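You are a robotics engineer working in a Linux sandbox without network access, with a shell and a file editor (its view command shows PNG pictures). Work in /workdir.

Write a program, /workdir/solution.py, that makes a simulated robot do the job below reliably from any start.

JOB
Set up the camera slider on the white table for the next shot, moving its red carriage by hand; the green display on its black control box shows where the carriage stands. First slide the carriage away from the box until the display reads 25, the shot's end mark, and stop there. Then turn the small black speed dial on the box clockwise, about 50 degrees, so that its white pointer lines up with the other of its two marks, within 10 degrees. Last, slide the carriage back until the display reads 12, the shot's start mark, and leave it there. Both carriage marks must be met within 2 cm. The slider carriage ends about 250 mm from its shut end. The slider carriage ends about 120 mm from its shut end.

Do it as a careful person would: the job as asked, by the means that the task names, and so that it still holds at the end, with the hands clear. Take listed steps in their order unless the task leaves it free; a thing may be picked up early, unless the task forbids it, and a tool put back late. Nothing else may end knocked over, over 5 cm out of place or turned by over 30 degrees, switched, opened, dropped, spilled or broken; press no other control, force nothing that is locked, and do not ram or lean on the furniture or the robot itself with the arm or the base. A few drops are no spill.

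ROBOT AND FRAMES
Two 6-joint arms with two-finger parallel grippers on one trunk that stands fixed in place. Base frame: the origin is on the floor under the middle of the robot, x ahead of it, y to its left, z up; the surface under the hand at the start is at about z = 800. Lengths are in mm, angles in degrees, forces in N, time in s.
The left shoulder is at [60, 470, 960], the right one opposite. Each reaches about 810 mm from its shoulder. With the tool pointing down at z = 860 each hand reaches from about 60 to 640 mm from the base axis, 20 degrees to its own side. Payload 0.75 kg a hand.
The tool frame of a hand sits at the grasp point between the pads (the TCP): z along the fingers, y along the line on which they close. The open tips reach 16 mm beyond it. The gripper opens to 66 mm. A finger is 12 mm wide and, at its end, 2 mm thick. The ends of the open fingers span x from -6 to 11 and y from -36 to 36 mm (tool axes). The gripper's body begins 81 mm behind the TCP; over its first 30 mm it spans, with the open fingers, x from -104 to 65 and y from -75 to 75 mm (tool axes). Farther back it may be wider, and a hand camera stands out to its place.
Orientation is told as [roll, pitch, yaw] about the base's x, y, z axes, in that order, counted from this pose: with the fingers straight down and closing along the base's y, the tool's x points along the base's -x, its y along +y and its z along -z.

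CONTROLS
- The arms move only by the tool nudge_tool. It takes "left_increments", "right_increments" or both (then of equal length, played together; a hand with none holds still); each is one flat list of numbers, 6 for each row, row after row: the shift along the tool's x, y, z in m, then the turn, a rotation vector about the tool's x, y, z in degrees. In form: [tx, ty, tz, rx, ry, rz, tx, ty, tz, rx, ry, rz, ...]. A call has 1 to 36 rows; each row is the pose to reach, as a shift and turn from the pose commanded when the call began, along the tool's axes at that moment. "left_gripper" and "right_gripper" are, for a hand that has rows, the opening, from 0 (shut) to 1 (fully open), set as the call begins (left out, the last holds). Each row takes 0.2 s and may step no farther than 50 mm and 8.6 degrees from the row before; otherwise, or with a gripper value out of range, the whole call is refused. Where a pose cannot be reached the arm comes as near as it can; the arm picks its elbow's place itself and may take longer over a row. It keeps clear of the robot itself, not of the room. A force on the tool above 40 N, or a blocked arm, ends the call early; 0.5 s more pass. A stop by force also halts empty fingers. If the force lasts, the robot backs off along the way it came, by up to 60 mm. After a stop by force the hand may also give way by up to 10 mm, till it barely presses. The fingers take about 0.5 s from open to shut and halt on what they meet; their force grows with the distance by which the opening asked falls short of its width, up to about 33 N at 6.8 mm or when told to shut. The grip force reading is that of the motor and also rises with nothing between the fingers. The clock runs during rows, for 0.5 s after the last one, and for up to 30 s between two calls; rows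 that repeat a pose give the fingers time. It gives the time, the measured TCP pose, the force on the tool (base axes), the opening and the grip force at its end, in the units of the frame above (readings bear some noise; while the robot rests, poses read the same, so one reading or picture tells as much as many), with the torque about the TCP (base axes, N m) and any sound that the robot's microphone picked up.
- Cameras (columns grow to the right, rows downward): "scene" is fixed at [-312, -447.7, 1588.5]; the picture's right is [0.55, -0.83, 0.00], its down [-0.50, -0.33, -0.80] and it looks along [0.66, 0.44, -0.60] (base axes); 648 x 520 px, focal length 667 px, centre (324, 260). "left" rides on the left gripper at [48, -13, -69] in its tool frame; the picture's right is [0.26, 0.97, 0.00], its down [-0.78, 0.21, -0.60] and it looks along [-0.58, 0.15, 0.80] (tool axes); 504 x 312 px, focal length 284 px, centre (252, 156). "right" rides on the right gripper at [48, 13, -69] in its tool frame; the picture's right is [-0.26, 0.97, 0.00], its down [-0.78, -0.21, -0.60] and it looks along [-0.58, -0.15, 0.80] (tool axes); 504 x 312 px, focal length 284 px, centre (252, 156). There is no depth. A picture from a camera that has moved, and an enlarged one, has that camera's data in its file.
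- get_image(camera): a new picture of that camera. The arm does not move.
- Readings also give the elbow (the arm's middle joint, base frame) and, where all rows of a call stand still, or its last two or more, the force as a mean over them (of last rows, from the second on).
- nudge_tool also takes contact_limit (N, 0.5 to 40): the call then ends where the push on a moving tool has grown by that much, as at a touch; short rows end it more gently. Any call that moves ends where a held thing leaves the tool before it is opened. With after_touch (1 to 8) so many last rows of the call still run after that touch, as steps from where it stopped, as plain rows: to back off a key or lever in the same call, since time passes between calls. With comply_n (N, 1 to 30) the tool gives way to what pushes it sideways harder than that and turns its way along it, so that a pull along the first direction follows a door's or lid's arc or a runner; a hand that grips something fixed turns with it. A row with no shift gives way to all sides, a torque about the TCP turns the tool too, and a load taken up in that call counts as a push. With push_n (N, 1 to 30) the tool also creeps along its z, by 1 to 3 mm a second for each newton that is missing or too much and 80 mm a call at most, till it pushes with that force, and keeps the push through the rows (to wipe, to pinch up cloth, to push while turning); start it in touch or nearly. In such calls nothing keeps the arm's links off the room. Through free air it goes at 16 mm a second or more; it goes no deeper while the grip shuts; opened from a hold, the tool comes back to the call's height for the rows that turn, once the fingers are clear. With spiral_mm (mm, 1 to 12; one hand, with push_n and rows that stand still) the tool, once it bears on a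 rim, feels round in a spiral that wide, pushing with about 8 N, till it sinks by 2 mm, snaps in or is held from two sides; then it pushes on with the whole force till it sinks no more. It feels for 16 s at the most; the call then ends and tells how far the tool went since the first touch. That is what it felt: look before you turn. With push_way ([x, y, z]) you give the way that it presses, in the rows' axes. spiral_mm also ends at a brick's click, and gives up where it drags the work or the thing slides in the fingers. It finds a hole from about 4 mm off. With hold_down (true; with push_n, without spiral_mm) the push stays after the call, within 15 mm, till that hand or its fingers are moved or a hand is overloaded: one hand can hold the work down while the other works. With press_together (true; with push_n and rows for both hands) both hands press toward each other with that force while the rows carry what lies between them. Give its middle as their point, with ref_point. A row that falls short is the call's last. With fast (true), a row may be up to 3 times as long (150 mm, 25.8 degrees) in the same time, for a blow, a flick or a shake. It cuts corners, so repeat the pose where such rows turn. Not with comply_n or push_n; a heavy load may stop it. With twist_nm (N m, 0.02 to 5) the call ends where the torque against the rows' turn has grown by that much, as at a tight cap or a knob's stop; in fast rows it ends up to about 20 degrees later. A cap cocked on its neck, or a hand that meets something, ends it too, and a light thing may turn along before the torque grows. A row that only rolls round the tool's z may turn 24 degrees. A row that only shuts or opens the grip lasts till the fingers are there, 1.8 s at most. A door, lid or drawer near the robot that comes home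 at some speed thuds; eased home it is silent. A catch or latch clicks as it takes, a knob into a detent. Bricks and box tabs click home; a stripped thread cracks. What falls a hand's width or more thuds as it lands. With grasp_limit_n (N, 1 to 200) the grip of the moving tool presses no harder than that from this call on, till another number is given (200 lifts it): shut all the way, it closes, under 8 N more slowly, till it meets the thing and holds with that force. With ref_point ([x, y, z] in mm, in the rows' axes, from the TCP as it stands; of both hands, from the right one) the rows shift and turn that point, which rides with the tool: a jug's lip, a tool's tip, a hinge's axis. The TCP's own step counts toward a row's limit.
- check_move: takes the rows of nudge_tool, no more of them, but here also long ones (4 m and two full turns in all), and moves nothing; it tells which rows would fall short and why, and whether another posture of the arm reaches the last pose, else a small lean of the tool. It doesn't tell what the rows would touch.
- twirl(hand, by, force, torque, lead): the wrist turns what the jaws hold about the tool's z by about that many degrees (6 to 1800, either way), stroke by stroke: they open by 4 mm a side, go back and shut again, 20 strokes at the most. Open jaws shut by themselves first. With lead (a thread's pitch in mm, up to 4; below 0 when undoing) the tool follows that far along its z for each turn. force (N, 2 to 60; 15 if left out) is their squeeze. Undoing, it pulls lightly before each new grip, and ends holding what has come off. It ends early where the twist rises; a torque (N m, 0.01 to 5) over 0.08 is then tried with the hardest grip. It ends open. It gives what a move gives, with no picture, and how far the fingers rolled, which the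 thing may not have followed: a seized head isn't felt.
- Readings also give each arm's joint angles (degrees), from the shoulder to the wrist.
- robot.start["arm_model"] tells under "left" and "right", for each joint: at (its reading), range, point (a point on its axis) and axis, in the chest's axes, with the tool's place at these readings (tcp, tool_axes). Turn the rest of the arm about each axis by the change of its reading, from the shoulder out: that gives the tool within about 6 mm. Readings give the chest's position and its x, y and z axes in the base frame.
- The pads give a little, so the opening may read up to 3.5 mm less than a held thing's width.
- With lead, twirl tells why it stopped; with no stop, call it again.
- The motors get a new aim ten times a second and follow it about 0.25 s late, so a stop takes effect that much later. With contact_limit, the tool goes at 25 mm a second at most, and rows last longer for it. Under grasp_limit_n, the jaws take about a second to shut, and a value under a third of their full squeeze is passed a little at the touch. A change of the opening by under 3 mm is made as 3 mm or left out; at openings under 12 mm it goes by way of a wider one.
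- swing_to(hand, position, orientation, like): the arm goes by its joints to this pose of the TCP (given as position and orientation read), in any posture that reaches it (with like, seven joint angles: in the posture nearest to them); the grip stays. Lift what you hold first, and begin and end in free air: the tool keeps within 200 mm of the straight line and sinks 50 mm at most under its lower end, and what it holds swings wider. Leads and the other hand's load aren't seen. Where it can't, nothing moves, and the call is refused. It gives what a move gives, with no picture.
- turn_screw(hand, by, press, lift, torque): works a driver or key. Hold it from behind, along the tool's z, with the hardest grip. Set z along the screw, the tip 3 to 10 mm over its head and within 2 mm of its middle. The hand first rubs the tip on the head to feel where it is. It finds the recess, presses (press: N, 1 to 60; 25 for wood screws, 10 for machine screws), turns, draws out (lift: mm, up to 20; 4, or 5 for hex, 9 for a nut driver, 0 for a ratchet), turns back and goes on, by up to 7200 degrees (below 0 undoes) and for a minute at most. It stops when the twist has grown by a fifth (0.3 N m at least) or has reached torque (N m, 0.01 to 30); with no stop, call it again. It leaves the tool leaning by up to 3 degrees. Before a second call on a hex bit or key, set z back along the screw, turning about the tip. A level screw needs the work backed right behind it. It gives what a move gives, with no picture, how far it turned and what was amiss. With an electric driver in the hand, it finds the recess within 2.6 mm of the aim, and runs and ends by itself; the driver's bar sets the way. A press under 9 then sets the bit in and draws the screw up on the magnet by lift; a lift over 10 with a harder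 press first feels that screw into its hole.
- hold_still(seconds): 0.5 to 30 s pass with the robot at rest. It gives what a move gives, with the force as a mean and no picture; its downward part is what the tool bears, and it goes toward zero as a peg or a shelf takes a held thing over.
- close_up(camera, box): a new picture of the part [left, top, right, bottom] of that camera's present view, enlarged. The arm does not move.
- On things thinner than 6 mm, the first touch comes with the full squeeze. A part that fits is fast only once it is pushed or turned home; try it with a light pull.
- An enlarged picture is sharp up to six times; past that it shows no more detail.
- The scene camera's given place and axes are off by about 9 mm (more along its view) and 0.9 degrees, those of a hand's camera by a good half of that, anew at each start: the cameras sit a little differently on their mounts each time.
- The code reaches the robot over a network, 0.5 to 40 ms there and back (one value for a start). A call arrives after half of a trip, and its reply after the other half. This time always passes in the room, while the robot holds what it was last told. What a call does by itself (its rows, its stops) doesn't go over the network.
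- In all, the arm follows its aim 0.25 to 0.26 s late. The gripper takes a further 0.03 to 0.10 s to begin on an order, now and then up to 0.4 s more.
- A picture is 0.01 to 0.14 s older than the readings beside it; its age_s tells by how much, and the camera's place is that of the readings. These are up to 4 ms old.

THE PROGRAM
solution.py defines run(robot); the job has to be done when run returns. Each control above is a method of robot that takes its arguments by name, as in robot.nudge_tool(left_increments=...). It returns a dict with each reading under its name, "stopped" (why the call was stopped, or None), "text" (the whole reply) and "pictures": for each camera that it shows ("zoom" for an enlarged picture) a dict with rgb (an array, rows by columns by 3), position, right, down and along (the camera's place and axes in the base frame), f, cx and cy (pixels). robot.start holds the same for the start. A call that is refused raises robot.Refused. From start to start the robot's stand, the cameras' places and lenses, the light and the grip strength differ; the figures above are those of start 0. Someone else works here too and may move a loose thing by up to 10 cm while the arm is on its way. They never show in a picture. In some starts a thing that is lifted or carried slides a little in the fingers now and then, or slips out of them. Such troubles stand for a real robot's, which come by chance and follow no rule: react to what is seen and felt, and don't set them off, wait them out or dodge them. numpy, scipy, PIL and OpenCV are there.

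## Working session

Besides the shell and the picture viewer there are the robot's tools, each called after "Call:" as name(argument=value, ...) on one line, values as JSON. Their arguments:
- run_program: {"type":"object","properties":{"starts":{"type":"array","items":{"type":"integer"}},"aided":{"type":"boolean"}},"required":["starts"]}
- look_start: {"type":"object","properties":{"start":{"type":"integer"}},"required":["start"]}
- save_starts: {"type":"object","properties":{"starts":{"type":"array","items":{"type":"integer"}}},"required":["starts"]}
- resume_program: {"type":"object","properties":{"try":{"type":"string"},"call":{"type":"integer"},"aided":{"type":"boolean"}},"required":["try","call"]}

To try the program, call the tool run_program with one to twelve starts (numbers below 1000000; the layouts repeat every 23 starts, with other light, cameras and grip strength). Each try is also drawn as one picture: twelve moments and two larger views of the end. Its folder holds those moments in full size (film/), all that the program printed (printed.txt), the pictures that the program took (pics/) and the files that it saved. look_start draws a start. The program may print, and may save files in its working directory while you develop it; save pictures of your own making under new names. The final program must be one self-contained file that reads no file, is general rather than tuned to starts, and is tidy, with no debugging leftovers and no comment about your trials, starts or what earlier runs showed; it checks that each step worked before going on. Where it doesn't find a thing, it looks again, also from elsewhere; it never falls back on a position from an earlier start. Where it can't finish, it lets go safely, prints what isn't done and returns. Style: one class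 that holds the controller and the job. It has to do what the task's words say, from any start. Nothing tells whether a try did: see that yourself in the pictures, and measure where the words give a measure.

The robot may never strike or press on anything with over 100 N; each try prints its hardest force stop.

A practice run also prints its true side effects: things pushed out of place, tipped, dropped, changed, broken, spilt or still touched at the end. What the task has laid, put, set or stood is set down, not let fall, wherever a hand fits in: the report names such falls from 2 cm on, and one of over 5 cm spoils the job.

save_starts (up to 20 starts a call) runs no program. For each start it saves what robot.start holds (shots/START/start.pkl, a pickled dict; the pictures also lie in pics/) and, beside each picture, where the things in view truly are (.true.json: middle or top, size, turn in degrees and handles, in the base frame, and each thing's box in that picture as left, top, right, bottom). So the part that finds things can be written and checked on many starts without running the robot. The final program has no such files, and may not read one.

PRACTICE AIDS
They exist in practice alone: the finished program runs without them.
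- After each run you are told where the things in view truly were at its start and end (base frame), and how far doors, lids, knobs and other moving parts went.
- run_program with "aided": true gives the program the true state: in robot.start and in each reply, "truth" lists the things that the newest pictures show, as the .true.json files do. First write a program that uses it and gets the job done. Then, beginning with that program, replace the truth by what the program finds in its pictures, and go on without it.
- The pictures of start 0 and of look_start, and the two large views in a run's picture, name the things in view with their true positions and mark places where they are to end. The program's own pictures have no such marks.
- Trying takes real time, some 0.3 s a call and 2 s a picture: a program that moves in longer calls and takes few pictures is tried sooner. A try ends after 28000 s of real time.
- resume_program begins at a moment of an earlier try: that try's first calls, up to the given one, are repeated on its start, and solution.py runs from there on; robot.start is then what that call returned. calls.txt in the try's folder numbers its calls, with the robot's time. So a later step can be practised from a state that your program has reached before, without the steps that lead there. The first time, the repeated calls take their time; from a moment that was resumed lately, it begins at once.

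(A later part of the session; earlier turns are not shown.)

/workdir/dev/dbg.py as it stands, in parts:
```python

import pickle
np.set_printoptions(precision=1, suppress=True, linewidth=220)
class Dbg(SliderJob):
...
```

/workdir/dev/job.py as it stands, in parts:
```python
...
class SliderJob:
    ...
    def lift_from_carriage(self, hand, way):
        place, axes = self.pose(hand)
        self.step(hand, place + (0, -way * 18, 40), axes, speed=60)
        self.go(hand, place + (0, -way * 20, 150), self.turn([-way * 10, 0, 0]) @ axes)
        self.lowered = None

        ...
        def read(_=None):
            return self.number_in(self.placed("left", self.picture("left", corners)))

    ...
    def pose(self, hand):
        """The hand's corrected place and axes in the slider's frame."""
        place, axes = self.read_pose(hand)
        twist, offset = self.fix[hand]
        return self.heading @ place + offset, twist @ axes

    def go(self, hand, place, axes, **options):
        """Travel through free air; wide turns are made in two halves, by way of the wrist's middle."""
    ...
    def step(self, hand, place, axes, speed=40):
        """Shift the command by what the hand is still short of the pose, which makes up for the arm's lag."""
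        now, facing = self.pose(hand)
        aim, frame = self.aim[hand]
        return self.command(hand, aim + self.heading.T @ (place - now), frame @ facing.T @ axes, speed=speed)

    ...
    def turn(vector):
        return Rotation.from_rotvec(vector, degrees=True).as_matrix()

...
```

```bash
cd /workdir; grep -v EXTRA runs/011_start34/printed.txt | cut -c1-220 | head -150
```

```text
  t1.4 r [  27.6 -302.9  190.2] [-0.2 -9.7 -0.1] lag[ 2.3  3.  -0.2] F17 Mz0.03 el80 w65.9 g0.1 [40.0, 0.0] visit<calibrate<calibrate 
CAL right [ 1.7 -2.6  5. ]
  t4.5 l [-32.   62.  188.6] [  7.2 -13.2 -25.9] lag[ 2.  -1.9  1.4] F20 Mz-0.04 el81 w65.9 g0.0 [40.0, 0.0] visit<calibrate<calibrate 
  t5.7 l [-32.1  23.4 188. ] [ 12.2 -21.9 -27.6] lag[ 2.2 -3.3  2. ] F19 Mz0.07 el78 w65.9 g0.0 [40.0, 0.0] visit<calibrate<calibrate 
  t7.2 l [-29.  116.3 181.7] [ 15.3 -12.6 -47. ] lag[-1.   3.6  8.3] F19 Mz0.1 el95 w65.9 g0.0 [40.0, 0.0] visit<calibrate<calibrate 
CAL left [ 4.9  0.9 11.7]
  t9.5 l [-31.9 228.  165.8] [ -0.3   0.6 -99.7] lag[-3.2  1.9  4.2] F15 Mz0.03 el102 w65.9 g0.1 [40.0, 0.0] visit<look<read_display<slide_to 
     fit_box none 5 sight<sight<look<read_display<
SIGHT left True E [ 4.7 -1.3  0.2] d [-358.4  -36.1 -859.8] change [ 9.2 36.2  0.2]
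NUMBER 4 40.0
  t12.8 r [ -64.  -172.7  160.6] [-0.5  0.2 89.7] lag[-1.   2.6 -0.6] F21 Mz-0.05 el69 w65.9 g0.1 [40.0, 0.0] visit<look<push_with_right<slide_to 
     fit_box none 8 sight<sight<look<push_with_rig
SIGHT right True E [3.7 0.6 0.8] d [-357.1  -27.1 -858.3] change [10.5 45.1  1.7]
NUMBER 4 40.0
  t16.2 r [-46.4 -81.4 103.1] [ -4.6 -21.8  -3.8] lag[ 0.4  1.9 -0.1] F22 Mz0.15 el69 w0.0 g17.6 [40.0, 0.0] lower_beside<push_with_right<slide_to 
  t18.7 r [-45.2 -83.6  38.6] [-14.9 -22.   -0.2] lag[-0.4  1.1 -0.7] F19 Mz0.1 el66 w0.0 g17.4 [40.0, 0.0] step<<genexpr><descend<lower_beside<push 
  t20.2 r [-44.6 -82.2  12. ] [-14.4 -22.3  -0.3] lag[-1.7 -1.2 -4.7] F8 Mz-0.2 el69 w0.0 g17.8 [40.0, 0.0] step<<genexpr><descend<lower_beside<push 
  t21.8 r [-45.8 -84.3 -11.6] [-14.8 -22.1  -0.1] lag[-1.9 -1.5 -5.1] F8 Mz-0.11 el71 w0.0 g17.6 [40.0, 0.0] step<<genexpr><descend<lower_beside<push 
  t22.7 r [-46.6 -88.2 -16.2] [-15.4 -22.    0.2] lag[-1.2 -0.9 -0.9] F5 Mz-0.06 el72 w0.0 g16.9 [40.0, 0.0] step<advance<lower_beside<push_with_righ 
  t23.6 r [-47.  -89.4 -15.8] [-15.9 -21.8   0.4] lag[-0.2  0.9  3. ] F8 Mz0.13 el72 w0.0 g17.1 [40.0, 0.0] step<settle<advance<lower_beside<push_wi 
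  t24.5 r [-46.1 -87.9 -16.5] [-15.4 -21.8   0.4] lag[-0.2  1.1  7.4] F12 Mz-0.13 el72 w0.0 g17.6 [40.0, 0.0] step<settle<advance<lower_beside<push_wi 
  t25.4 r [-46.2 -88.3 -16.6] [-15.3 -21.7   0.1] lag[ 0.   1.7 12. ] F10 Mz0.08 el72 w0.0 g17.4 [40.0, 0.0] step<settle<advance<lower_beside<push_wi 
  t26.3 r [-45.8 -88.6 -14.2] [-15.3 -21.8   0. ] lag[-0.2  2.6 14.2] F22 Mz-0.16 el72 w0.0 g18.1 [40.0, 0.0] step<settle<advance<lower_beside<push_wi 
  t27.2 r [-46.4 -90.6 -11.4] [-15.1 -21.9   0. ] lag[ 0.3  2.1 13.6] F24 Mz-0.16 el73 w0.0 g18.1 [40.0, 0.0] step<advance<lower_beside<push_with_righ 
  t28.1 r [-46.3 -94.  -11.4] [-15.  -21.9   0. ] lag[ 0.6  1.7 13.1] F23 Mz-0.13 el74 w0.0 g17.3 [40.0, 0.0] step<advance<lower_beside<push_with_righ 
  t29.1 r [-45.7 -98.1 -12. ] [-14.9 -22.1   0. ] lag[ 0.3  1.9 13.1] F22 Mz-0.13 el75 w0.0 g16.9 [40.0, 0.0] step<advance<lower_beside<push_with_righ 
  t30.0 r [-45.7 -98.5 -12. ] [-14.3 -22.2  -0. ] lag[ 0.1 -0.9 13. ] F27 Mz-0.2 el76 w0.0 g17.5 [40.1, 0.0] step<advance<lower_beside<push_with_righ 
NUMBER 4 40.1
  t31.5 r [ -46.3 -122.   -11.9] [-14.9 -22.1  -0.2] lag[ 0.4 -2.4 13. ] F27 Mz-0.16 el83 w0.0 g17.2 [63.6, 0.0] step<advance<push_with_right<slide_to 
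  t33.0 r [ -46.8 -149.1  -11.3] [-14.8 -21.8  -0.3] lag[ 1.2 -1.7 12.3] F25 Mz-0.19 el90 w0.0 g17.5 [90.6, 0.0] step<advance<push_with_right<slide_to 
  t34.5 r [ -47.4 -172.8  -10.7] [-15.1 -22.1   0.1] lag[ 2.6 -2.4 11. ] F24 Mz-0.22 el96 w0.0 g18.0 [114.2, 0.0] step<advance<push_with_right<slide_to 
NUMBER 11 114.2
  t36.1 r [ -47.6 -195.6  -10.8] [-14.7 -22.    0. ] lag[ 4.3 -4.6  9.8] F22 Mz-0.25 el102 w0.0 g17.4 [137.0, 0.0] step<advance<push_with_right<slide_to 
  t37.6 r [ -48.  -222.1  -10.7] [-14.7 -21.7  -0.4] lag[ 6.3 -5.2  8.6] F21 Mz-0.32 el108 w0.0 g17.1 [163.4, 0.0] step<advance<push_with_right<slide_to 
  t39.1 r [ -44.5 -247.6   -9.2] [-14.6 -22.1  -0.3] lag[ 4.9 -5.3  5.8] F19 Mz-0.31 el113 w0.0 g17.3 [188.9, 0.0] step<advance<push_with_right<slide_to 
NUMBER 19 188.9
  t40.6 r [ -45.1 -270.9   -9. ] [-14.6 -22.5   0.1] lag[ 4.  -6.1  2.8] F19 Mz-0.33 el118 w0.0 g17.2 [212.2, 0.0] step<advance<push_with_right<slide_to 
  t42.2 r [ -43.5 -296.1  -10.1] [-14.6 -22.2  -0.2] lag[ 1.5 -5.7  1. ] F18 Mz-0.33 el123 w0.0 g16.6 [237.4, 0.0] step<advance<push_with_right<slide_to 
NUMBER 24 237.4
  t43.1 r [ -43.8 -299.5   -9.7] [-15.  -22.4   0.4] lag[-0.7 -6.3 -1.3] F18 Mz-0.33 el123 w0.0 g17.4 [240.6, 0.0] step<advance<push_with_right<slide_to 
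NUMBER 24 240.6
  t44.0 r [ -43.9 -303.5  -10.9] [-15.2 -22.1   0.1] lag[-2.8 -6.4 -2.4] F18 Mz-0.21 el124 w0.0 g17.1 [244.9, 0.0] step<advance<push_with_right<slide_to 
NUMBER 24 244.9
  t45.0 r [ -45.  -308.4  -12.3] [-15.  -22.1   0. ] lag[-3.8 -5.5 -2.1] F18 Mz-0.16 el125 w0.0 g17.7 [249.8, 0.0] step<advance<push_with_right<slide_to 
NUMBER 25 249.8
  t45.9 r [ -44.9 -311.3  -12. ] [-14.9 -22.1  -0.1] lag[-4.9 -5.1 -2.1] F20 Mz-0.3 el125 w0.0 g17.5 [252.6, 0.0] step<advance<push_with_right<slide_to 
  t47.4 r [ -50.7 -303.5   19.3] [-16.6 -20.8   0.1] lag[0.7 5.2 6.6] F10 Mz0.19 el121 w0.0 g17.7 [256.0, 0.0] step<lift_from_carriage<push_with_right< 
  t48.9 r [ -47.3 -292.7  131. ] [ -5.4 -21.5  -3.6] lag[2.4 1.4 7. ] F10 Mz0.13 el112 w0.0 g17.6 [256.0, 0.0] lift_from_carriage<push_with_right<slide 
NUMBER 26 256.0
  t52.2 r [ -67.3 -421.6  200.7] [ -0.5 -10.4  90.1] lag[ 2.3  1.7 -0.7] F14 Mz-0.11 el109 w65.9 g0.1 [256.0, 0.0] visit<look<push_with_right<slide_to 
     fit_box none 19 sight<sight<look<push_with_rig
SIGHT right True E [ 3.1 -2.   0.6] d [-344.6  -29.1 -857.4] change [12.5 -1.9  0.9]
NUMBER 26 256.0
  t55.5 r [ -44.3 -450.2  108.1] [ 5.6 -8.6  1.6] lag[-1.7 -0.4 -5.1] F7 Mz0.0 el127 w0.0 g18.4 [256.0, 0.0] lower_beside<push_with_right<slide_to 
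  t58.0 r [ -45.  -445.5   38.5] [14.7 -8.   0. ] lag[-2.7 -0.4 -5.6] F8 Mz0.07 el137 w0.0 g17.4 [256.0, 0.0] step<<genexpr><descend<lower_beside<push 
  t59.5 r [ -45.5 -444.8    7.7] [15.3 -8.2 -0.4] lag[-3.2 -1.  -5.3] F8 Mz0.08 el141 w0.0 g18.2 [256.0, 0.0] step<<genexpr><descend<lower_beside<push 
  t60.8 r [ -45.9 -445.8  -11.8] [14.9 -7.8  0.1] lag[-3.4 -0.7 -5.5] F8 Mz0.14 el142 w0.0 g18.2 [256.0, 0.0] step<<genexpr><descend<lower_beside<push 
  t61.8 r [ -45.8 -442.8  -13. ] [14.8 -8.2  0.3] lag[-3.6 -0.4 -4.6] F8 Mz0.17 el142 w0.0 g17.6 [256.0, 0.0] step<advance<lower_beside<push_with_righ 
  t62.7 r [ -46.5 -439.7  -13.4] [15.2 -7.8 -0.2] lag[-3.1  0.3 -3.2] F5 Mz0.05 el142 w0.0 g17.5 [256.0, 0.0] step<advance<lower_beside<push_with_righ 
  t63.6 r [ -48.3 -435.1  -13.2] [15.3 -7.4 -0.2] lag[-0.8 -0.2 -2. ] F3 Mz-0.08 el142 w0.0 g18.4 [256.0, 0.0] step<advance<lower_beside<push_with_righ 
  t64.5 r [ -48.9 -432.9  -13.4] [14.7 -7.5  0.2] lag[ 2.1  0.5 -0.6] F9 Mz-0.06 el142 w0.0 g17.7 [256.0, 0.0] step<advance<lower_beside<push_with_righ 
  t65.4 r [ -47.6 -429.   -12.5] [14.9 -7.7  0.4] lag[ 3.7  0.7 -0.1] F9 Mz0.18 el142 w0.0 g18.1 [256.0, 0.0] step<advance<lower_beside<push_with_righ 
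NUMBER 26 256.0
  t66.3 r [ -45.6 -424.1  -12. ] [14.9 -8.1 -0.5] lag[ 3.3 -0.2 -0.1] F8 Mz0.03 el142 w0.0 g18.1 [256.0, 0.0] step<advance<push_with_right<slide_to 
NUMBER 26 256.0
  t67.2 r [ -45.7 -420.9  -11.4] [15.  -8.4  0. ] lag[ 2.9  0.6 -0.7] F10 Mz-0.03 el142 w0.0 g18.1 [256.0, 0.0] step<advance<push_with_right<slide_to 
NUMBER 26 256.0
  t68.2 r [ -45.9 -417.2  -11.1] [15.  -8.4  0.1] lag[ 2.8  0.9 -1.7] F12 Mz0.02 el142 w0.0 g18.5 [256.0, 0.0] step<advance<push_with_right<slide_to 
NUMBER 26 256.0
  t69.1 r [ -45.3 -415.7  -11.8] [14.8 -8.1  0.3] lag[ 2.   3.3 -1.9] F15 Mz0.18 el142 w0.0 g17.7 [254.2, 0.0] step<advance<push_with_right<slide_to 
NUMBER 25 254.2
  t70.0 r [ -45.8 -413.9  -11.7] [15.  -7.9 -0.1] lag[ 1.8  4.  -2.2] F12 Mz0.09 el142 w0.0 g18.0 [252.4, 0.0] step<advance<push_with_right<slide_to 
  t71.6 r [ -48.7 -427.6   21.7] [15.2 -6.6 -0.3] lag[ 4.8 -0.2  4.4] F11 Mz-0.17 el139 w0.0 g18.0 [252.2, 0.0] step<lift_from_carriage<push_with_right< 
  t73.1 r [ -47.  -435.   134.7] [ 5.3 -6.7  1.4] lag[1.1 1.1 3.7] F9 Mz0.0 el122 w0.0 g18.4 [252.2, 0.0] lift_from_carriage<push_with_right<slide 
NUMBER 25 252.2
  t76.4 l [-39.1 137.1 144.3] [ 5.5 -0.9 -5. ] lag[ 1.3 -4.   0.8] F17 Mz-0.03 el90 w65.9 g0.1 [252.2, 0.0] visit<look<read_pointer<set_dial 
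  t79.8 l [-48.2   0.4 122. ] [-1.3 14.7 87.8] lag[-1.8 -0.5 -2. ] F6 Mz-0.03 el85 w65.9 g0.1 [252.2, 0.0] visit<look<read_pointer<set_dial 
SIGHT left True E [ 2.7 -1.9 -0.5] d [-351.8  -31.7 -866.5] change [ 6.6  4.4 -6.8]
POINTER 25.19748719411949 0.0
  t81.6 l [ 0.3  3.3 53.2] [-0.4 -0.6 88.1] lag[-0.2 -3.3  1.8] F26 Mz-0.01 el66 w65.9 g0.1 [252.2, 0.0] turn_dial<set_dial 
SIGHT left True E [ 3.1 -2.4 -0.3] d [-351.1  -31.  -862.7] change [0.7 0.7 3.8]
  t83.0 l [ 1.2 -2.7 45.4] [-0.6  0.1 87.9] lag[-1.4 -0.6 -3.6] F6 Mz0.0 el66 w65.9 g0.1 [252.2, 0.0] step<<genexpr><descend<turn_dial<set_dia 
  t84.3 l [-0.2 -0.4 24.4] [ 0.3  0.1 87.9] lag[-1.2 -0.2 -2.9] F8 Mz-0.01 el69 w65.9 g0.1 [252.2, 0.0] step<<genexpr><descend<turn_dial<set_dia 
  t85.4 l [ 0.8  0.5 15.6] [-0.   0.1 87.9] lag[-2.  -0.7 -2.5] F8 Mz0.05 el70 w65.9 g0.0 [252.2, 0.0] step<<genexpr><descend<turn_dial<set_dia 
  t86.3 l [0.6 0.6 9. ] [ 0.2 -0.2 88.3] lag[-2.5 -1.3 -1.6] F5 Mz-0.03 el70 w65.9 g0.1 [252.2, 0.0] step<<genexpr><descend<turn_dial<set_dia 
  t89.6 l [-0.4  0.9  8.6] [ 0.3 -0.2 88.2] lag[-1.6 -1.6 -1.2] F8 Mz-0.03 el70 w21.8 g18.3 [252.2, 0.0] set_grip<turn_dial<set_dial 
  t92.5 l [-1.6  1.3  8.7] [ 0.2 -0.  38.2] lag[-0.3 -2.  -1.2] F24 Mz0.33 el70 w21.8 g18.3 [252.2, 50.0] turn_dial<set_dial 
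  t95.0 l [-1.9  2.1  5.6] [ 0.7 -0.  37.1] lag[-0.1 -2.7  1.9] F5 Mz0.05 el70 w65.9 g0.0 [252.2, 50.0] set_grip<turn_dial<set_dial 
  t96.8 l [-0.9  0.9 43.3] [ 2.3 -0.1 37. ] lag[ 0.9 -3.6 18.6] F12 Mz0.0 el63 w65.9 g0.0 [252.2, 50.0] step<turn_dial<set_dial 
  t98.9 l [-47.4  -0.3 103.1] [-0.1 12.5 88.1] lag[-2.7  0.2 16.9] F23 Mz-0.13 el82 w65.9 g0.2 [252.2, 50.0] visit<look<read_pointer<set_dial 
SIGHT left True E [ 2.9 -1.9 -0.5] d [-351.3  -31.7 -866.4] change [-0.2 -0.7 -3.7]
POINTER -25.24367283376024 50.0
  t102.2 l [-41.8 113.2 131.3] [ 4.7 -1.  -5.7] lag[-0.8  1.4 11.9] F22 Mz0.05 el86 w65.9 g0.0 [252.2, 50.0] visit<look<read_display<slide_to 
  t105.5 l [-32.3 227.8 163.9] [  -0.5    1.  -100. ] lag[-2.7  2.2  6.1] F17 Mz0.06 el99 w65.9 g0.1 [252.2, 50.0] visit<look<read_display<slide_to 
SIGHT left True E [ 4.7 -1.7  0.2] d [-356.9  -36.5 -860.3] change [-5.6 -4.8  6.1]
NUMBER 25 252.2
  t108.8 r [ -67.3 -423.2  202.1] [ -0.  -10.2  89.7] lag[ 2.2  3.2 -2.1] F14 Mz-0.07 el110 w65.5 g0.0 [252.2, 50.0] visit<look<push_with_right<slide_to 
SIGHT right True E [ 3.2 -2.   0.5] d [-344.9  -29.2 -857.5] change [-0.3 -0.1 -0.2]
NUMBER 25 252.2
  t112.0 r [ -44.6 -441.   110.3] [ 5.4 -8.7  1.2] lag[-1.4  0.5 -7.3] F7 Mz0.0 el126 w0.0 g18.3 [252.2, 50.0] lower_beside<push_with_right<slide_to 
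  t114.7 r [ -44.9 -434.2   37.4] [14.9 -8.1  0.2] lag[-2.4 -0.8 -6.7] F7 Mz0.07 el137 w0.0 g18.5 [252.2, 50.0] step<<genexpr><descend<lower_beside<push 
  t116.2 r [ -45.6 -434.8    8.7] [15.3 -7.9 -0.1] lag[-2.8 -1.6 -7.4] F7 Mz0.14 el140 w0.0 g17.9 [252.2, 50.0] step<<genexpr><descend<lower_beside<push 
  t117.5 r [ -45.9 -435.9  -12.7] [14.7 -8.  -0.2] lag[-2.9 -1.1 -6.7] F8 Mz0.12 el142 w0.0 g18.3 [252.2, 50.0] step<<genexpr><descend<lower_beside<push 
  t118.4 r [ -46.9 -432.1  -13.3] [15.  -7.8  0. ] lag[-2.  -1.5 -5.4] F4 Mz0.0 el142 w0.0 g18.4 [252.2, 50.0] step<advance<lower_beside<push_with_righ 
  t119.3 r [ -47.8 -429.3  -13.3] [15.1 -7.6  0.2] lag[-0.3 -1.3 -4.1] F5 Mz0.1 el142 w0.0 g17.7 [252.2, 50.0] step<advance<lower_beside<push_with_righ 
  t120.2 r [ -48.1 -427.1  -13.7] [14.8 -7.6  0.2] lag[ 1.8  0.1 -2.3] F2 Mz0.06 el142 w0.0 g17.8 [252.2, 50.0] step<advance<lower_beside<push_with_righ 
  t121.2 r [ -48.3 -422.5  -13.4] [14.9 -7.6 -0.1] lag[ 4.   0.3 -0.9] F6 Mz0.19 el142 w0.0 g18.3 [252.2, 50.0] step<advance<lower_beside<push_with_righ 
  t122.1 r [ -46.3 -419.7  -12.4] [15.1 -8.1 -0.3] lag[ 4.3  1.1 -0.5] F8 Mz0.13 el142 w0.0 g17.6 [252.2, 50.0] step<advance<lower_beside<push_with_righ 
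NUMBER 25 252.2
  t123.6 r [ -44.9 -398.1  -10.4] [14.4 -8.3  0.4] lag[ 3.1  4.4 -2.1] F15 Mz0.09 el141 w0.0 g17.9 [235.5, 50.0] step<advance<push_with_right<slide_to 
  t125.1 r [ -44.7 -369.7  -10.6] [15.  -8.2 -0.1] lag[ 1.8  4.3 -3.4] F14 Mz0.15 el139 w0.0 g17.6 [206.7, 50.0] step<advance<push_with_right<slide_to 
  t126.6 r [ -44.5 -345.4  -11. ] [15.1 -8.4 -0.4] lag[ 0.2  5.  -4.4] F14 Mz0.03 el137 w0.0 g18.3 [181.9, 50.0] step<advance<push_with_right<slide_to 
NUMBER 18 181.9
  t128.2 r [ -45.7 -321.2  -11.8] [15.1 -8.1  0. ] lag[-0.   4.8 -4.6] F16 Mz0.03 el135 w0.0 g17.7 [157.4, 50.0] step<advance<push_with_right<slide_to 
  t129.5 r [ -44.7 -298.8  -12.2] [15.  -7.9  0. ] lag[-1.4  6.1 -4.3] F15 Mz-0.04 el132 w0.0 g18.1 [134.2, 50.0] step<advance<push_with_right<slide_to 
NUMBER 13 134.2
  t130.4 r [ -45.6 -295.2  -11.8] [15. -8.  0.] lag[-1.8  6.5 -4.5] F14 Mz-0.04 el132 w0.0 g18.0 [130.8, 50.0] step<advance<push_with_right<slide_to 
NUMBER 13 130.8
  t131.3 r [ -45.4 -291.1  -12. ] [15.  -8.  -0.1] lag[-2.5  6.4 -4.4] F13 Mz-0.05 el132 w0.0 g18.3 [126.7, 50.0] step<advance<push_with_right<slide_to 
NUMBER 13 126.7
  t132.3 r [ -45.1 -286.6  -11.9] [14.4 -8.3  0. ] lag[-3.4  5.9 -4.6] F15 Mz-0.09 el131 w0.0 g17.4 [121.5, 50.0] step<advance<push_with_right<slide_to 
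NUMBER 12 121.5
  t133.2 r [ -46.1 -284.   -11.7] [15.  -8.1  0.2] lag[-3.3  5.8 -4.8] F11 Mz0.09 el131 w0.0 g18.2 [119.4, 50.0] step<advance<push_with_right<slide_to 
  t134.7 r [ -54.  -298.3   19.7] [14.7 -6.5  0.3] lag[4.7 2.3 3.7] F11 Mz-0.11 el130 w0.0 g18.2 [119.2, 50.0] step<lift_from_carriage<push_with_right< 
  t136.2 r [ -48.2 -306.   135.9] [ 4.2 -6.9  1.9] lag[2.  2.1 2.4] F9 Mz0.03 el111 w0.0 g17.8 [119.2, 50.0] lift_from_carriage<push_with_right<slide 
NUMBER 12 119.2
Done: the dial is at its other mark and the display reads 12.
FMAX 27.4
```

```bash
cd /workdir; python - <<'E'
s=open('dev/job.py').read()
old='''        place, axes = self.pose(hand)
        self.step(hand, place + (0, -way * 18, 40), axes, speed=60)
        self.go(hand, place + (0, -way * 20, 150), self.turn([-way * 10, 0, 0]) @ axes)
'''
new='''        """Back off along the rails first, so that the rising fingers cannot take the carriage along."""
        place, axes = self.pose(hand)
        place[1] -= way * 18
        self.step(hand, place, axes)
        self.step(hand, place + (0, 0, 40), axes, speed=60)
        self.go(hand, place + (0, 0, 150), self.turn([-way * 10, 0, 0]) @ axes)
'''
assert old in s
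open('dev/job.py','w').write(s.replace(old,new))
d=open('dev/dbg.py').read()
d=d.replace("import pickle\n","import pickle, builtins\n_LOG = open('dbg.txt', 'w')\ndef print(*a):\n    builtins.print(*a, file=_LOG, flush=True)\n    if str(a[0]).startswith(('Done', 'Stopped', 'FMAX', 'The ')): builtins.print(*a)\n",1)
open('dev/dbg.py','w').write(d)
E
cat dev/job.py dev/dbg.py > solution.py; python -c "import ast;ast.parse(open('solution.py').read())"
```

```text
(no output)
```

Call:
run_program(starts=[34,1,2,3,4,15], aided=true)

```text
start 34: the program ran to its end; ended at 112 s after 103 calls; force stops 0; side effects: none; picture: runs/012_start34/film.png
truly, at the start (base frame, mm): slider carriage middle [329.0, -110.0, 870.0], slid to 40.0 (shut 0.0, open 600.0); camera slider speed dial middle [355.0, 45.0, 871.0], turned to 0.0 degrees (shut 0.0, open 50.0); camera slider stop key middle [280.0, 45.0, 867.0], slid to -0.0 (shut 0.0, open 3.0); camera slider start end key middle [280.0, 160.0, 867.0], slid to -0.0 (shut 0.0, open 3.0); camera slider far end key middle [280.0, 105.0, 867.0], slid to -0.0 (shut 0.0, open 3.0)
truly, at the end (base frame, mm): slider carriage middle [329.0, -192.0, 870.0], slid to 121.7 (shut 0.0, open 600.0); camera slider speed dial middle [355.0, 45.0, 871.0], turned to 50.0 degrees (shut 0.0, open 50.0); camera slider start end key middle [280.0, 160.0, 867.0], slid to -0.0 (shut 0.0, open 3.0); camera slider far end key middle [280.0, 105.0, 867.0], slid to -0.0 (shut 0.0, open 3.0); camera slider stop key middle [280.0, 45.0, 867.0], slid to -0.0 (shut 0.0, open 3.0)
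truly, parts that move: slider carriage slides from 0 (shut) to 600 (open) mm: 40 at the start, 40 to 249.9 on the way, 121.7 at the end; camera slider speed dial turns from 0 (shut) to 50 (open) degrees: 0 at the start, 0 to 50 on the way, 50 at the end; camera slider stop key slides from 0 (shut) to 3 (open) mm: -0 at the start, -0 to -0 on the way, -0 at the end; camera slider start end key slides from 0 (shut) to 3 (open) mm: -0 at the start, -0 to -0 on the way, -0 at the end; camera slider far end key slides from 0 (shut) to 3 (open) mm: -0 at the start, -0 to -0 on the way, -0 at the end
Done: the dial is at its other mark and the display reads 12.
FMAX 27.2

start 1: the program ran to its end; ended at 140 s after 119 calls; force stops 0; side effects: none; picture: runs/012_start1/film.png
truly, at the start (base frame, mm): slider carriage middle [329.0, -60.0, 870.0], slid to 40.0 (shut 0.0, open 600.0); camera slider speed dial middle [355.0, 95.0, 871.0], turned to 0.0 degrees (shut 0.0, open 50.0); camera slider stop key middle [280.0, 95.0, 867.0], slid to -0.0 (shut 0.0, open 3.0); camera slider far end key middle [280.0, 155.0, 867.0], slid to -0.0 (shut 0.0, open 3.0); camera slider start end key middle [280.0, 210.0, 867.0], slid to -0.0 (shut 0.0, open 3.0)
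truly, at the end (base frame, mm): slider carriage middle [329.0, -137.0, 870.0], slid to 116.9 (shut 0.0, open 600.0); camera slider speed dial middle [355.0, 95.0, 871.0], turned to 50.0 degrees (shut 0.0, open 50.0); camera slider start end key middle [280.0, 210.0, 867.0], slid to -0.0 (shut 0.0, open 3.0); camera slider far end key middle [280.0, 155.0, 867.0], slid to -0.0 (shut 0.0, open 3.0); camera slider stop key middle [280.0, 95.0, 867.0], slid to -0.0 (shut 0.0, open 3.0)
truly, parts that move: slider carriage slides from 0 (shut) to 600 (open) mm: 40 at the start, 40 to 251.2 on the way, 116.9 at the end; camera slider speed dial turns from 0 (shut) to 50 (open) degrees: 0 at the start, 0 to 50 on the way, 50 at the end; camera slider stop key slides from 0 (shut) to 3 (open) mm: -0 at the start, -0 to -0 on the way, -0 at the end; camera slider far end key slides from 0 (shut) to 3 (open) mm: -0 at the start, -0 to -0 on the way, -0 at the end; camera slider start end key slides from 0 (shut) to 3 (open) mm: -0 at the start, -0 to -0 on the way, -0 at the end
Done: the dial is at its other mark and the display reads 12.
FMAX 29.4

start 2: the program ran to its end; ended at 113 s after 100 calls; force stops 0; side effects: none; picture: runs/012_start2/film.png
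truly, at the start (base frame, mm): slider carriage middle [329.0, -110.0, 870.0], slid to 40.0 (shut 0.0, open 600.0); camera slider speed dial middle [355.0, 45.0, 871.0], turned to 0.0 degrees (shut 0.0, open 50.0); camera slider stop key middle [280.0, 45.0, 867.0], slid to -0.0 (shut 0.0, open 3.0); camera slider far end key middle [280.0, 105.0, 867.0], slid to -0.0 (shut 0.0, open 3.0); camera slider start end key middle [280.0, 160.0, 867.0], slid to -0.0 (shut 0.0, open 3.0)
truly, at the end (base frame, mm): slider carriage middle [329.0, -191.0, 870.0], slid to 121.2 (shut 0.0, open 600.0); camera slider speed dial middle [355.0, 45.0, 871.0], turned to 50.0 degrees (shut 0.0, open 50.0); camera slider start end key middle [280.0, 160.0, 867.0], slid to -0.0 (shut 0.0, open 3.0); camera slider far end key middle [280.0, 105.0, 867.0], slid to -0.0 (shut 0.0, open 3.0); camera slider stop key middle [280.0, 45.0, 867.0], slid to -0.0 (shut 0.0, open 3.0)
truly, parts that move: slider carriage slides from 0 (shut) to 600 (open) mm: 40 at the start, 40 to 249.7 on the way, 121.2 at the end; camera slider speed dial turns from 0 (shut) to 50 (open) degrees: 0 at the start, 0 to 50 on the way, 50 at the end; camera slider stop key slides from 0 (shut) to 3 (open) mm: -0 at the start, -0 to -0 on the way, -0 at the end; camera slider far end key slides from 0 (shut) to 3 (open) mm: -0 at the start, -0 to -0 on the way, -0 at the end; camera slider start end key slides from 0 (shut) to 3 (open) mm: -0 at the start, -0 to -0 on the way, -0 at the end
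Done: the dial is at its other mark and the display reads 12.
FMAX 26.8

start 3: the program ran to its end; ended at 114 s after 100 calls; force stops 0; side effects: none; picture: runs/012_start3/film.png
truly, at the start (base frame, mm): slider carriage middle [329.0, -160.0, 870.0], slid to 40.0 (shut 0.0, open 600.0); camera slider speed dial middle [355.0, -5.0, 871.0], turned to 0.0 degrees (shut 0.0, open 50.0); camera slider stop key middle [280.0, -5.0, 867.0], slid to -0.0 (shut 0.0, open 3.0); camera slider start end key middle [280.0, 110.0, 867.0], slid to -0.0 (shut 0.0, open 3.0)
truly, at the end (base frame, mm): slider carriage middle [329.0, -240.0, 870.0], slid to 119.8 (shut 0.0, open 600.0); camera slider speed dial middle [355.0, -5.0, 871.0], turned to 50.0 degrees (shut 0.0, open 50.0); camera slider start end key middle [280.0, 110.0, 867.0], slid to -0.0 (shut 0.0, open 3.0); camera slider far end key middle [280.0, 55.0, 867.0], slid to -0.0 (shut 0.0, open 3.0); camera slider stop key middle [280.0, -5.0, 867.0], slid to -0.0 (shut 0.0, open 3.0)
truly, parts that move: slider carriage slides from 0 (shut) to 600 (open) mm: 40 at the start, 40 to 249 on the way, 119.8 at the end; camera slider speed dial turns from 0 (shut) to 50 (open) degrees: 0 at the start, 0 to 50 on the way, 50 at the end; camera slider stop key slides from 0 (shut) to 3 (open) mm: -0 at the start, -0 to -0 on the way, -0 at the end; camera slider start end key slides from 0 (shut) to 3 (open) mm: -0 at the start, -0 to -0 on the way, -0 at the end; camera slider far end key slides from 0 (shut) to 3 (open) mm: -0 at the start, -0 to -0 on the way, -0 at the end
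Done: the dial is at its other mark and the display reads 12.
FMAX 26.9

start 4: the program ran to its end; ended at 139 s after 116 calls; force stops 0; side effects: none; picture: runs/012_start4/film.png
truly, at the start (base frame, mm): slider carriage middle [329.0, -60.0, 870.0], slid to 40.0 (shut 0.0, open 600.0); camera slider speed dial middle [355.0, 95.0, 871.0], turned to 0.0 degrees (shut 0.0, open 50.0); camera slider stop key middle [280.0, 95.0, 867.0], slid to -0.0 (shut 0.0, open 3.0); camera slider far end key middle [280.0, 155.0, 867.0], slid to -0.0 (shut 0.0, open 3.0); camera slider start end key middle [280.0, 210.0, 867.0], slid to -0.0 (shut 0.0, open 3.0)
truly, at the end (base frame, mm): slider carriage middle [329.0, -143.0, 870.0], slid to 122.8 (shut 0.0, open 600.0); camera slider speed dial middle [355.0, 95.0, 871.0], turned to 50.0 degrees (shut 0.0, open 50.0); camera slider start end key middle [280.0, 210.0, 867.0], slid to -0.0 (shut 0.0, open 3.0); camera slider far end key middle [280.0, 155.0, 867.0], slid to -0.0 (shut 0.0, open 3.0); camera slider stop key middle [280.0, 95.0, 867.0], slid to -0.0 (shut 0.0, open 3.0)
truly, parts that move: slider carriage slides from 0 (shut) to 600 (open) mm: 40 at the start, 40 to 247.3 on the way, 122.8 at the end; camera slider speed dial turns from 0 (shut) to 50 (open) degrees: 0 at the start, 0 to 50 on the way, 50 at the end; camera slider stop key slides from 0 (shut) to 3 (open) mm: -0 at the start, -0 to -0 on the way, -0 at the end; camera slider far end key slides from 0 (shut) to 3 (open) mm: -0 at the start, -0 to -0 on the way, -0 at the end; camera slider start end key slides from 0 (shut) to 3 (open) mm: -0 at the start, -0 to -0 on the way, -0 at the end
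Done: the dial is at its other mark and the display reads 12.
FMAX 27.9

start 15: the program ran to its end; ended at 138 s after 115 calls; force stops 0; side effects: none; picture: runs/012_start15/film.png
truly, at the start (base frame, mm): slider carriage middle [329.0, -60.0, 870.0], slid to 40.0 (shut 0.0, open 600.0); camera slider speed dial middle [355.0, 95.0, 871.0], turned to 0.0 degrees (shut 0.0, open 50.0); camera slider stop key middle [280.0, 95.0, 867.0], slid to -0.0 (shut 0.0, open 3.0); camera slider far end key middle [280.0, 155.0, 867.0], slid to -0.0 (shut 0.0, open 3.0); camera slider start end key middle [280.0, 210.0, 867.0], slid to -0.0 (shut 0.0, open 3.0)
truly, at the end (base frame, mm): slider carriage middle [329.0, -141.0, 870.0], slid to 120.8 (shut 0.0, open 600.0); camera slider speed dial middle [355.0, 95.0, 871.0], turned to 50.0 degrees (shut 0.0, open 50.0); camera slider start end key middle [280.0, 210.0, 867.0], slid to -0.0 (shut 0.0, open 3.0); camera slider far end key middle [280.0, 155.0, 867.0], slid to -0.0 (shut 0.0, open 3.0); camera slider stop key middle [280.0, 95.0, 867.0], slid to -0.0 (shut 0.0, open 3.0); product turntable speed dial middle [465.0, -585.0, 861.0], turned to 0.0 degrees (shut 0.0, open 100.0)
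truly, parts that move: slider carriage slides from 0 (shut) to 600 (open) mm: 40 at the start, 40 to 248.4 on the way, 120.8 at the end; camera slider speed dial turns from 0 (shut) to 50 (open) degrees: 0 at the start, 0 to 50 on the way, 50 at the end; camera slider stop key slides from 0 (shut) to 3 (open) mm: -0 at the start, -0 to -0 on the way, -0 at the end; camera slider far end key slides from 0 (shut) to 3 (open) mm: -0 at the start, -0 to -0 on the way, -0 at the end; camera slider start end key slides from 0 (shut) to 3 (open) mm: -0 at the start, -0 to -0 on the way, -0 at the end; product turntable speed dial turns from 0 (shut) to 100 (open) degrees: 0 at the start, 0 to 0 on the way, 0 at the end
Done: the dial is at its other mark and the display reads 12.
FMAX 28.0
```

```bash
cd /workdir; ls runs/012_start1; for s in 34 1 2 3 4 15; do echo == $s; grep -B1 -A0 "lift_from" runs/012_start$s/dbg.txt | grep -v EXTRA | cut -c1-170; done
```

```text
calls.txt
dbg.txt
film
film.png
log.pkl
pics
printed.txt
solution.py
== 34
  t44.2 r [ -45.5 -307.3  -12. ] [-15.1 -22.1   0.2] lag[-3.9 -8.7 -2.3] F19 Mz0.09 el125 w0.0 g17.0 [249.0, 0.0] step<advance<push_with_right<slide_to 
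  t45.5 r [ -49.  -300.2  -11.7] [-15.4 -21.6  -0.5] lag[-0.7  2.3 -2.6] F13 Mz0.2 el123 w0.0 g17.2 [249.9, 0.0] step<lift_from_carriage<push_with_right< 
  t47.0 r [ -47.6 -291.1   17.9] [-16.6 -21.2   0.8] lag[1.5 4.  7.5] F10 Mz0.16 el119 w0.0 g16.9 [249.9, 0.0] step<lift_from_carriage<push_with_right< 
  t48.6 r [ -47.2 -290.1  130.4] [ -5.6 -21.5  -3. ] lag[1.7 0.8 7.6] F9 Mz0.14 el112 w0.0 g17.6 [249.9, 0.0] lift_from_carriage<push_with_right<slide 
--
  t108.0 r [ -46.2 -286.5  -11.6] [15.  -8.1 -0.2] lag[-2.3  6.5 -1.9] F14 Mz-0.03 el131 w0.0 g16.7 [121.8, 50.0] step<advance<push_with_right<slide_to 
  t109.3 r [ -48.4 -296.5  -16.1] [14.9 -7.3  0.4] lag[ 0.1 -1.4  2.6] F13 Mz0.03 el133 w0.0 g16.0 [121.7, 50.0] step<lift_from_carriage<push_with_right< 
  t110.8 r [ -50.6 -307.3   24.8] [14.7 -7.4  0.1] lag[4.5 1.5 6.1] F10 Mz-0.03 el131 w0.0 g16.5 [121.7, 50.0] step<lift_from_carriage<push_with_right< 
  t112.3 r [ -48.9 -307.3  130.8] [ 4.2 -7.1  1.5] lag[2.7 2.9 7.6] F10 Mz0.01 el112 w0.0 g16.4 [121.7, 50.0] lift_from_carriage<push_with_right<slide 
== 1
  t30.4 l [ -46.9 -146.7  -12.9] [-14.8 -22.1  -0.2] lag[ 0.2 -4.  -2.9] F27 Mz-0.19 el75 w0.0 g26.0 [86.0, 0.0] step<advance<push_with_left<slide_to 
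  t31.7 l [ -50.3 -134.9  -24.7] [-14.5 -21.9  -0.9] lag[3.5 2.3 8.9] F22 Mz0.18 el80 w0.0 g25.1 [86.5, 0.0] step<lift_from_carriage<push_with_left<s 
  t33.4 l [ -45.5 -122.4   15.8] [-13.2 -21.3  -0.6] lag[ 2.2 -4.  20.1] F8 Mz-0.11 el79 w0.0 g25.9 [86.5, 0.0] step<lift_from_carriage<push_with_left<s 
  t35.0 l [ -46.3 -126.7  141.6] [ -4.5 -21.9  -3.7] lag[-0.6 -2.  -4.6] F29 Mz-0.11 el49 w0.0 g25.8 [86.5, 0.0] lift_from_carriage<push_with_left<slide_ 
--
  t71.0 r [ -44.2 -311.6  -10.7] [-14.7 -22.3   0.1] lag[-0.5 -6.9 -2. ] F19 Mz-0.25 el118 w0.0 g25.5 [251.1, 0.0] step<advance<push_with_right<slide_to 
  t72.3 r [ -44.8 -303.   -10.1] [-15.4 -22.2  -0.3] lag[-0.1  2.5 -2.6] F14 Mz0.19 el115 w0.0 g25.8 [251.2, 0.0] step<lift_from_carriage<push_with_right< 
  t73.8 r [ -45.  -296.5   17.3] [-16.9 -21.1   0.6] lag[0.6 5.3 9.3] F11 Mz0.21 el111 w0.0 g25.6 [251.2, 0.0] step<lift_from_carriage<push_with_right< 
  t75.3 r [ -45.2 -296.1  128.7] [ -5.2 -21.4  -3.5] lag[ 1.   2.4 10.6] F10 Mz0.13 el106 w0.0 g25.8 [251.2, 0.0] lift_from_carriage<push_with_right<slide 
--
  t135.3 r [ -46.  -282.2  -10.9] [15.3 -8.1 -0.1] lag[-5.2  7.  -3.1] F17 Mz-0.09 el124 w0.0 g25.4 [117.0, 50.0] step<advance<push_with_right<slide_to 
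  t136.6 r [ -52.4 -294.   -19.5] [14.6 -6.8  0.7] lag[1.3 0.9 5.5] F15 Mz0.08 el127 w0.0 g25.5 [116.9, 50.0] step<lift_from_carriage<push_with_right< 
  t138.3 r [ -48.5 -303.2   25.4] [15.  -7.5 -0.2] lag[3.8 3.9 9.2] F11 Mz-0.07 el125 w0.0 g25.8 [116.9, 50.0] step<lift_from_carriage<push_with_right< 
  t139.9 r [ -46.8 -302.9  130.8] [ 4.5 -6.8  1.5] lag[0.7 2.8 8.3] F9 Mz-0.01 el105 w0.0 g25.5 [116.9, 50.0] lift_from_carriage<push_with_right<slide 
== 2
  t42.8 r [ -44.4 -310.6  -10.8] [-14.6 -22.2  -0.4] lag[-3.2 -7.7 -0.3] F19 Mz-0.05 el127 w0.0 g25.7 [249.6, 0.0] step<advance<push_with_right<slide_to 
  t44.2 r [ -47.4 -300.7  -10.4] [-14.7 -21.7  -0.7] lag[-0.3  0.4 -0.7] F13 Mz0.21 el125 w0.0 g25.8 [249.7, 0.0] step<lift_from_carriage<push_with_right< 
  t45.7 r [ -46.3 -296.    18.9] [-16.3 -21.1   0.1] lag[1.5 3.7 9.6] F11 Mz0.16 el121 w0.0 g25.6 [249.7, 0.0] step<lift_from_carriage<push_with_right< 
  t47.2 r [ -47.  -291.8  129. ] [ -5.1 -21.   -3.6] lag[ 2.6 -0.8 10.2] F10 Mz0.14 el113 w0.0 g26.2 [249.7, 0.0] lift_from_carriage<push_with_right<slide 
--
  t108.2 r [ -46.3 -286.2  -12.3] [14.8 -8.1  0.1] lag[-1.8  2.9 -3.5] F15 Mz0.03 el132 w0.0 g25.6 [121.3, 50.0] step<advance<push_with_right<slide_to 
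  t109.5 r [ -47.5 -297.7  -17.6] [14.6 -7.3  0.8] lag[-0.6 -3.6  1.8] F11 Mz0.04 el134 w0.0 g25.8 [121.2, 50.0] step<lift_from_carriage<push_with_right< 
  t111.0 r [ -51.8 -308.4   21.1] [14.2 -6.9  0.2] lag[4.9 0.7 8.4] F12 Mz-0.08 el132 w0.0 g26.0 [121.2, 50.0] step<lift_from_carriage<push_with_right< 
  t112.5 r [ -47.5 -302.9  129. ] [ 4.1 -6.8  1.7] lag[ 1.2 -1.3  8.6] F9 Mz0.08 el112 w0.0 g25.3 [121.2, 50.0] lift_from_carriage<push_with_right<slide 
== 3
  t43.9 r [ -46.4 -296.8  -11.7] [-14.7 -21.8  -0. ] lag[-0.5 -7.1  0.2] F16 Mz-0.04 el134 w0.0 g24.8 [248.8, 0.0] step<advance<push_with_right<slide_to 
  t45.2 r [ -46.8 -287.9   -9.1] [-14.9 -21.9  -0.5] lag[-0.   2.  -2.3] F12 Mz0.24 el132 w0.0 g25.1 [249.0, 0.0] step<lift_from_carriage<push_with_right< 
  t46.7 r [ -47.9 -281.4   18. ] [-16.2 -21.1   0.3] lag[1.5 4.6 8. ] F10 Mz0.19 el128 w0.0 g25.1 [249.0, 0.0] step<lift_from_carriage<push_with_right< 
  t48.3 r [ -48.4 -280.7  128.1] [ -5.4 -20.8  -3.2] lag[ 2.   1.9 10.2] F9 Mz0.17 el121 w0.0 g24.8 [249.0, 0.0] lift_from_carriage<push_with_right<slide 
--
  t109.9 r [ -46.4 -275.7  -12.6] [14.7 -8.   0.5] lag[-0.3  4.7 -0.6] F15 Mz0.17 el137 w0.0 g25.7 [119.9, 50.0] step<advance<push_with_right<slide_to 
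  t111.3 r [ -46.7 -288.   -16.5] [14.6 -7.2  0.6] lag[ 0.  -1.   3.2] F13 Mz0.07 el138 w0.0 g24.9 [119.8, 50.0] step<lift_from_carriage<push_with_right< 
  t112.8 r [ -50.  -294.9   22.9] [14.3 -7.4  0.6] lag[3.7 0.1 7.8] F11 Mz-0.07 el136 w0.0 g25.0 [119.8, 50.0] step<lift_from_carriage<push_with_right< 
  t114.3 r [ -47.1 -293.7  129.6] [ 4.1 -6.8  2. ] lag[0.7 0.  7.8] F9 Mz0.02 el117 w0.0 g24.8 [119.8, 50.0] lift_from_carriage<push_with_right<slide 
== 4
  t30.5 l [ -44.8 -152.9  -11.2] [-15.3 -21.9   0.5] lag[-3.7 -3.9 -6.1] F25 Mz-0.19 el75 w0.0 g18.2 [91.0, 0.0] step<advance<push_with_left<slide_to 
  t31.9 l [ -50.5 -136.9  -31.8] [-13.5 -21.   -0.6] lag[ 2.  -1.9 14.5] F22 Mz0.15 el80 w0.0 g18.6 [91.2, 0.0] step<lift_from_carriage<push_with_left<s 
  t33.8 l [ -45.3 -133.1   25.1] [-14.9 -21.8   0.3] lag[ 2.5 -3.7 18.2] F8 Mz-0.11 el78 w0.0 g19.0 [91.2, 0.0] step<lift_from_carriage<push_with_left<s 
  t35.3 l [ -44.8 -132.7  141.7] [ -5.1 -21.8  -3. ] lag[-0.  -2.2 -2.9] F26 Mz-0.11 el48 w0.0 g19.0 [91.2, 0.0] lift_from_carriage<push_with_left<slide_ 
--
  t70.5 r [ -45.8 -311.1  -10.3] [-15.  -22.2  -0. ] lag[ 3.6 -8.8  0.8] F19 Mz-0.19 el117 w0.0 g18.3 [247.2, 0.0] step<advance<push_with_right<slide_to 
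  t71.8 r [ -41.6 -303.1   -7.1] [-15.2 -22.6  -0.4] lag[-0.5  1.3 -2.4] F15 Mz0.26 el115 w0.0 g19.2 [247.3, 0.0] step<lift_from_carriage<push_with_right< 
  t73.3 r [ -46.9 -296.1   16.4] [-16.8 -21.1   0.3] lag[ 0.7  4.3 10.9] F11 Mz0.17 el111 w0.0 g18.7 [247.3, 0.0] step<lift_from_carriage<push_with_right< 
  t74.8 r [ -47.3 -294.5  130. ] [ -5.7 -21.3  -3.4] lag[1.5 1.4 9.7] F10 Mz0.08 el104 w0.0 g18.3 [247.3, 0.0] lift_from_carriage<push_with_right<slide 
--
  t134.8 r [ -42.6 -291.7  -11. ] [14.9 -8.5 -0.3] lag[-3.   6.7 -1.7] F16 Mz0.08 el125 w0.0 g18.1 [123.0, 50.0] step<advance<push_with_right<slide_to 
  t136.1 r [ -46.  -300.9  -17.3] [14.8 -7.3  0.3] lag[ 0.3 -2.1  4.5] F15 Mz0.1 el126 w0.0 g18.0 [122.8, 50.0] step<lift_from_carriage<push_with_right< 
  t137.6 r [ -48.5 -313.    24.1] [14.6 -7.9 -0.3] lag[6.2 1.  9.4] F11 Mz-0.07 el126 w0.0 g18.0 [122.8, 50.0] step<lift_from_carriage<push_with_right< 
  t139.1 r [ -44.  -309.4  130.3] [ 4.2 -7.4  1.1] lag[ 1.3 -0.3  8.7] F9 Mz0.01 el105 w0.0 g17.7 [122.8, 50.0] lift_from_carriage<push_with_right<slide 
== 15
  t29.6 l [ -47.1 -145.4  -12.3] [-15.2 -22.1   0.1] lag[ 0.7 -3.1 -4.4] F23 Mz-0.18 el79 w0.0 g18.7 [87.3, 0.0] step<advance<push_with_left<slide_to 
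  t30.9 l [ -48.2 -128.9  -30.6] [-13.6 -21.3  -0.3] lag[ 1.8 -1.5 13.9] F21 Mz0.12 el83 w0.0 g18.6 [87.4, 0.0] step<lift_from_carriage<push_with_left<s 
  t32.6 l [ -46.9 -124.6   23.4] [-14.7 -22.2   0.2] lag[ 1.7 -4.3 18.2] F8 Mz-0.11 el83 w0.0 g18.8 [87.4, 0.0] step<lift_from_carriage<push_with_left<s 
  t34.1 l [ -47.7 -125.3  142. ] [ -5.2 -22.   -3.3] lag[ 0.7 -2.1 -4.3] F24 Mz-0.11 el55 w0.0 g18.8 [87.4, 0.0] lift_from_carriage<push_with_left<slide_ 
--
  t68.5 r [ -44.  -307.9  -10. ] [-14.8 -22.4  -0.2] lag[ 1.2 -8.6 -0.3] F13 Mz-0.1 el116 w0.0 g18.3 [248.3, 0.0] step<advance<push_with_right<slide_to 
  t69.8 r [ -42.  -299.7   -7.3] [-15.1 -22.4  -0.9] lag[-1.   1.1 -3. ] F15 Mz0.24 el114 w0.0 g18.5 [248.4, 0.0] step<lift_from_carriage<push_with_right< 
  t71.3 r [ -45.9 -292.6   17.6] [-16.6 -21.7   0.2] lag[0.8 3.9 9.3] F11 Mz0.23 el110 w0.0 g18.3 [248.4, 0.0] step<lift_from_carriage<push_with_right< 
  t72.8 r [ -45.8 -290.7  131.6] [ -5.3 -21.4  -3.8] lag[1.7 0.8 8.4] F9 Mz0.18 el104 w0.0 g18.4 [248.4, 0.0] lift_from_carriage<push_with_right<slide 
--
  t133.6 r [ -45.  -285.5  -10.7] [15.2 -8.2 -0.1] lag[-4.2  4.7 -4.9] F15 Mz-0.03 el125 w0.0 g17.5 [120.9, 50.0] step<advance<push_with_right<slide_to 
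  t134.9 r [ -50.9 -297.5  -19.6] [14.5 -6.9  0.6] lag[ 1.7 -1.2  4.1] F14 Mz0.04 el127 w0.0 g17.0 [120.8, 50.0] step<lift_from_carriage<push_with_right< 
  t136.6 r [ -47.6 -306.4   25.1] [14.8 -7.9  0.1] lag[4.2 1.8 8.3] F11 Mz-0.04 el125 w0.0 g17.6 [120.8, 50.0] step<lift_from_carriage<push_with_right< 
  t138.1 r [ -45.9 -305.8  131.3] [ 4.5 -7.4  1.6] lag[0.8 2.3 8. ] F9 Mz0.03 el106 w0.0 g17.1 [120.8, 50.0] lift_from_carriage<push_with_right<slide 
```

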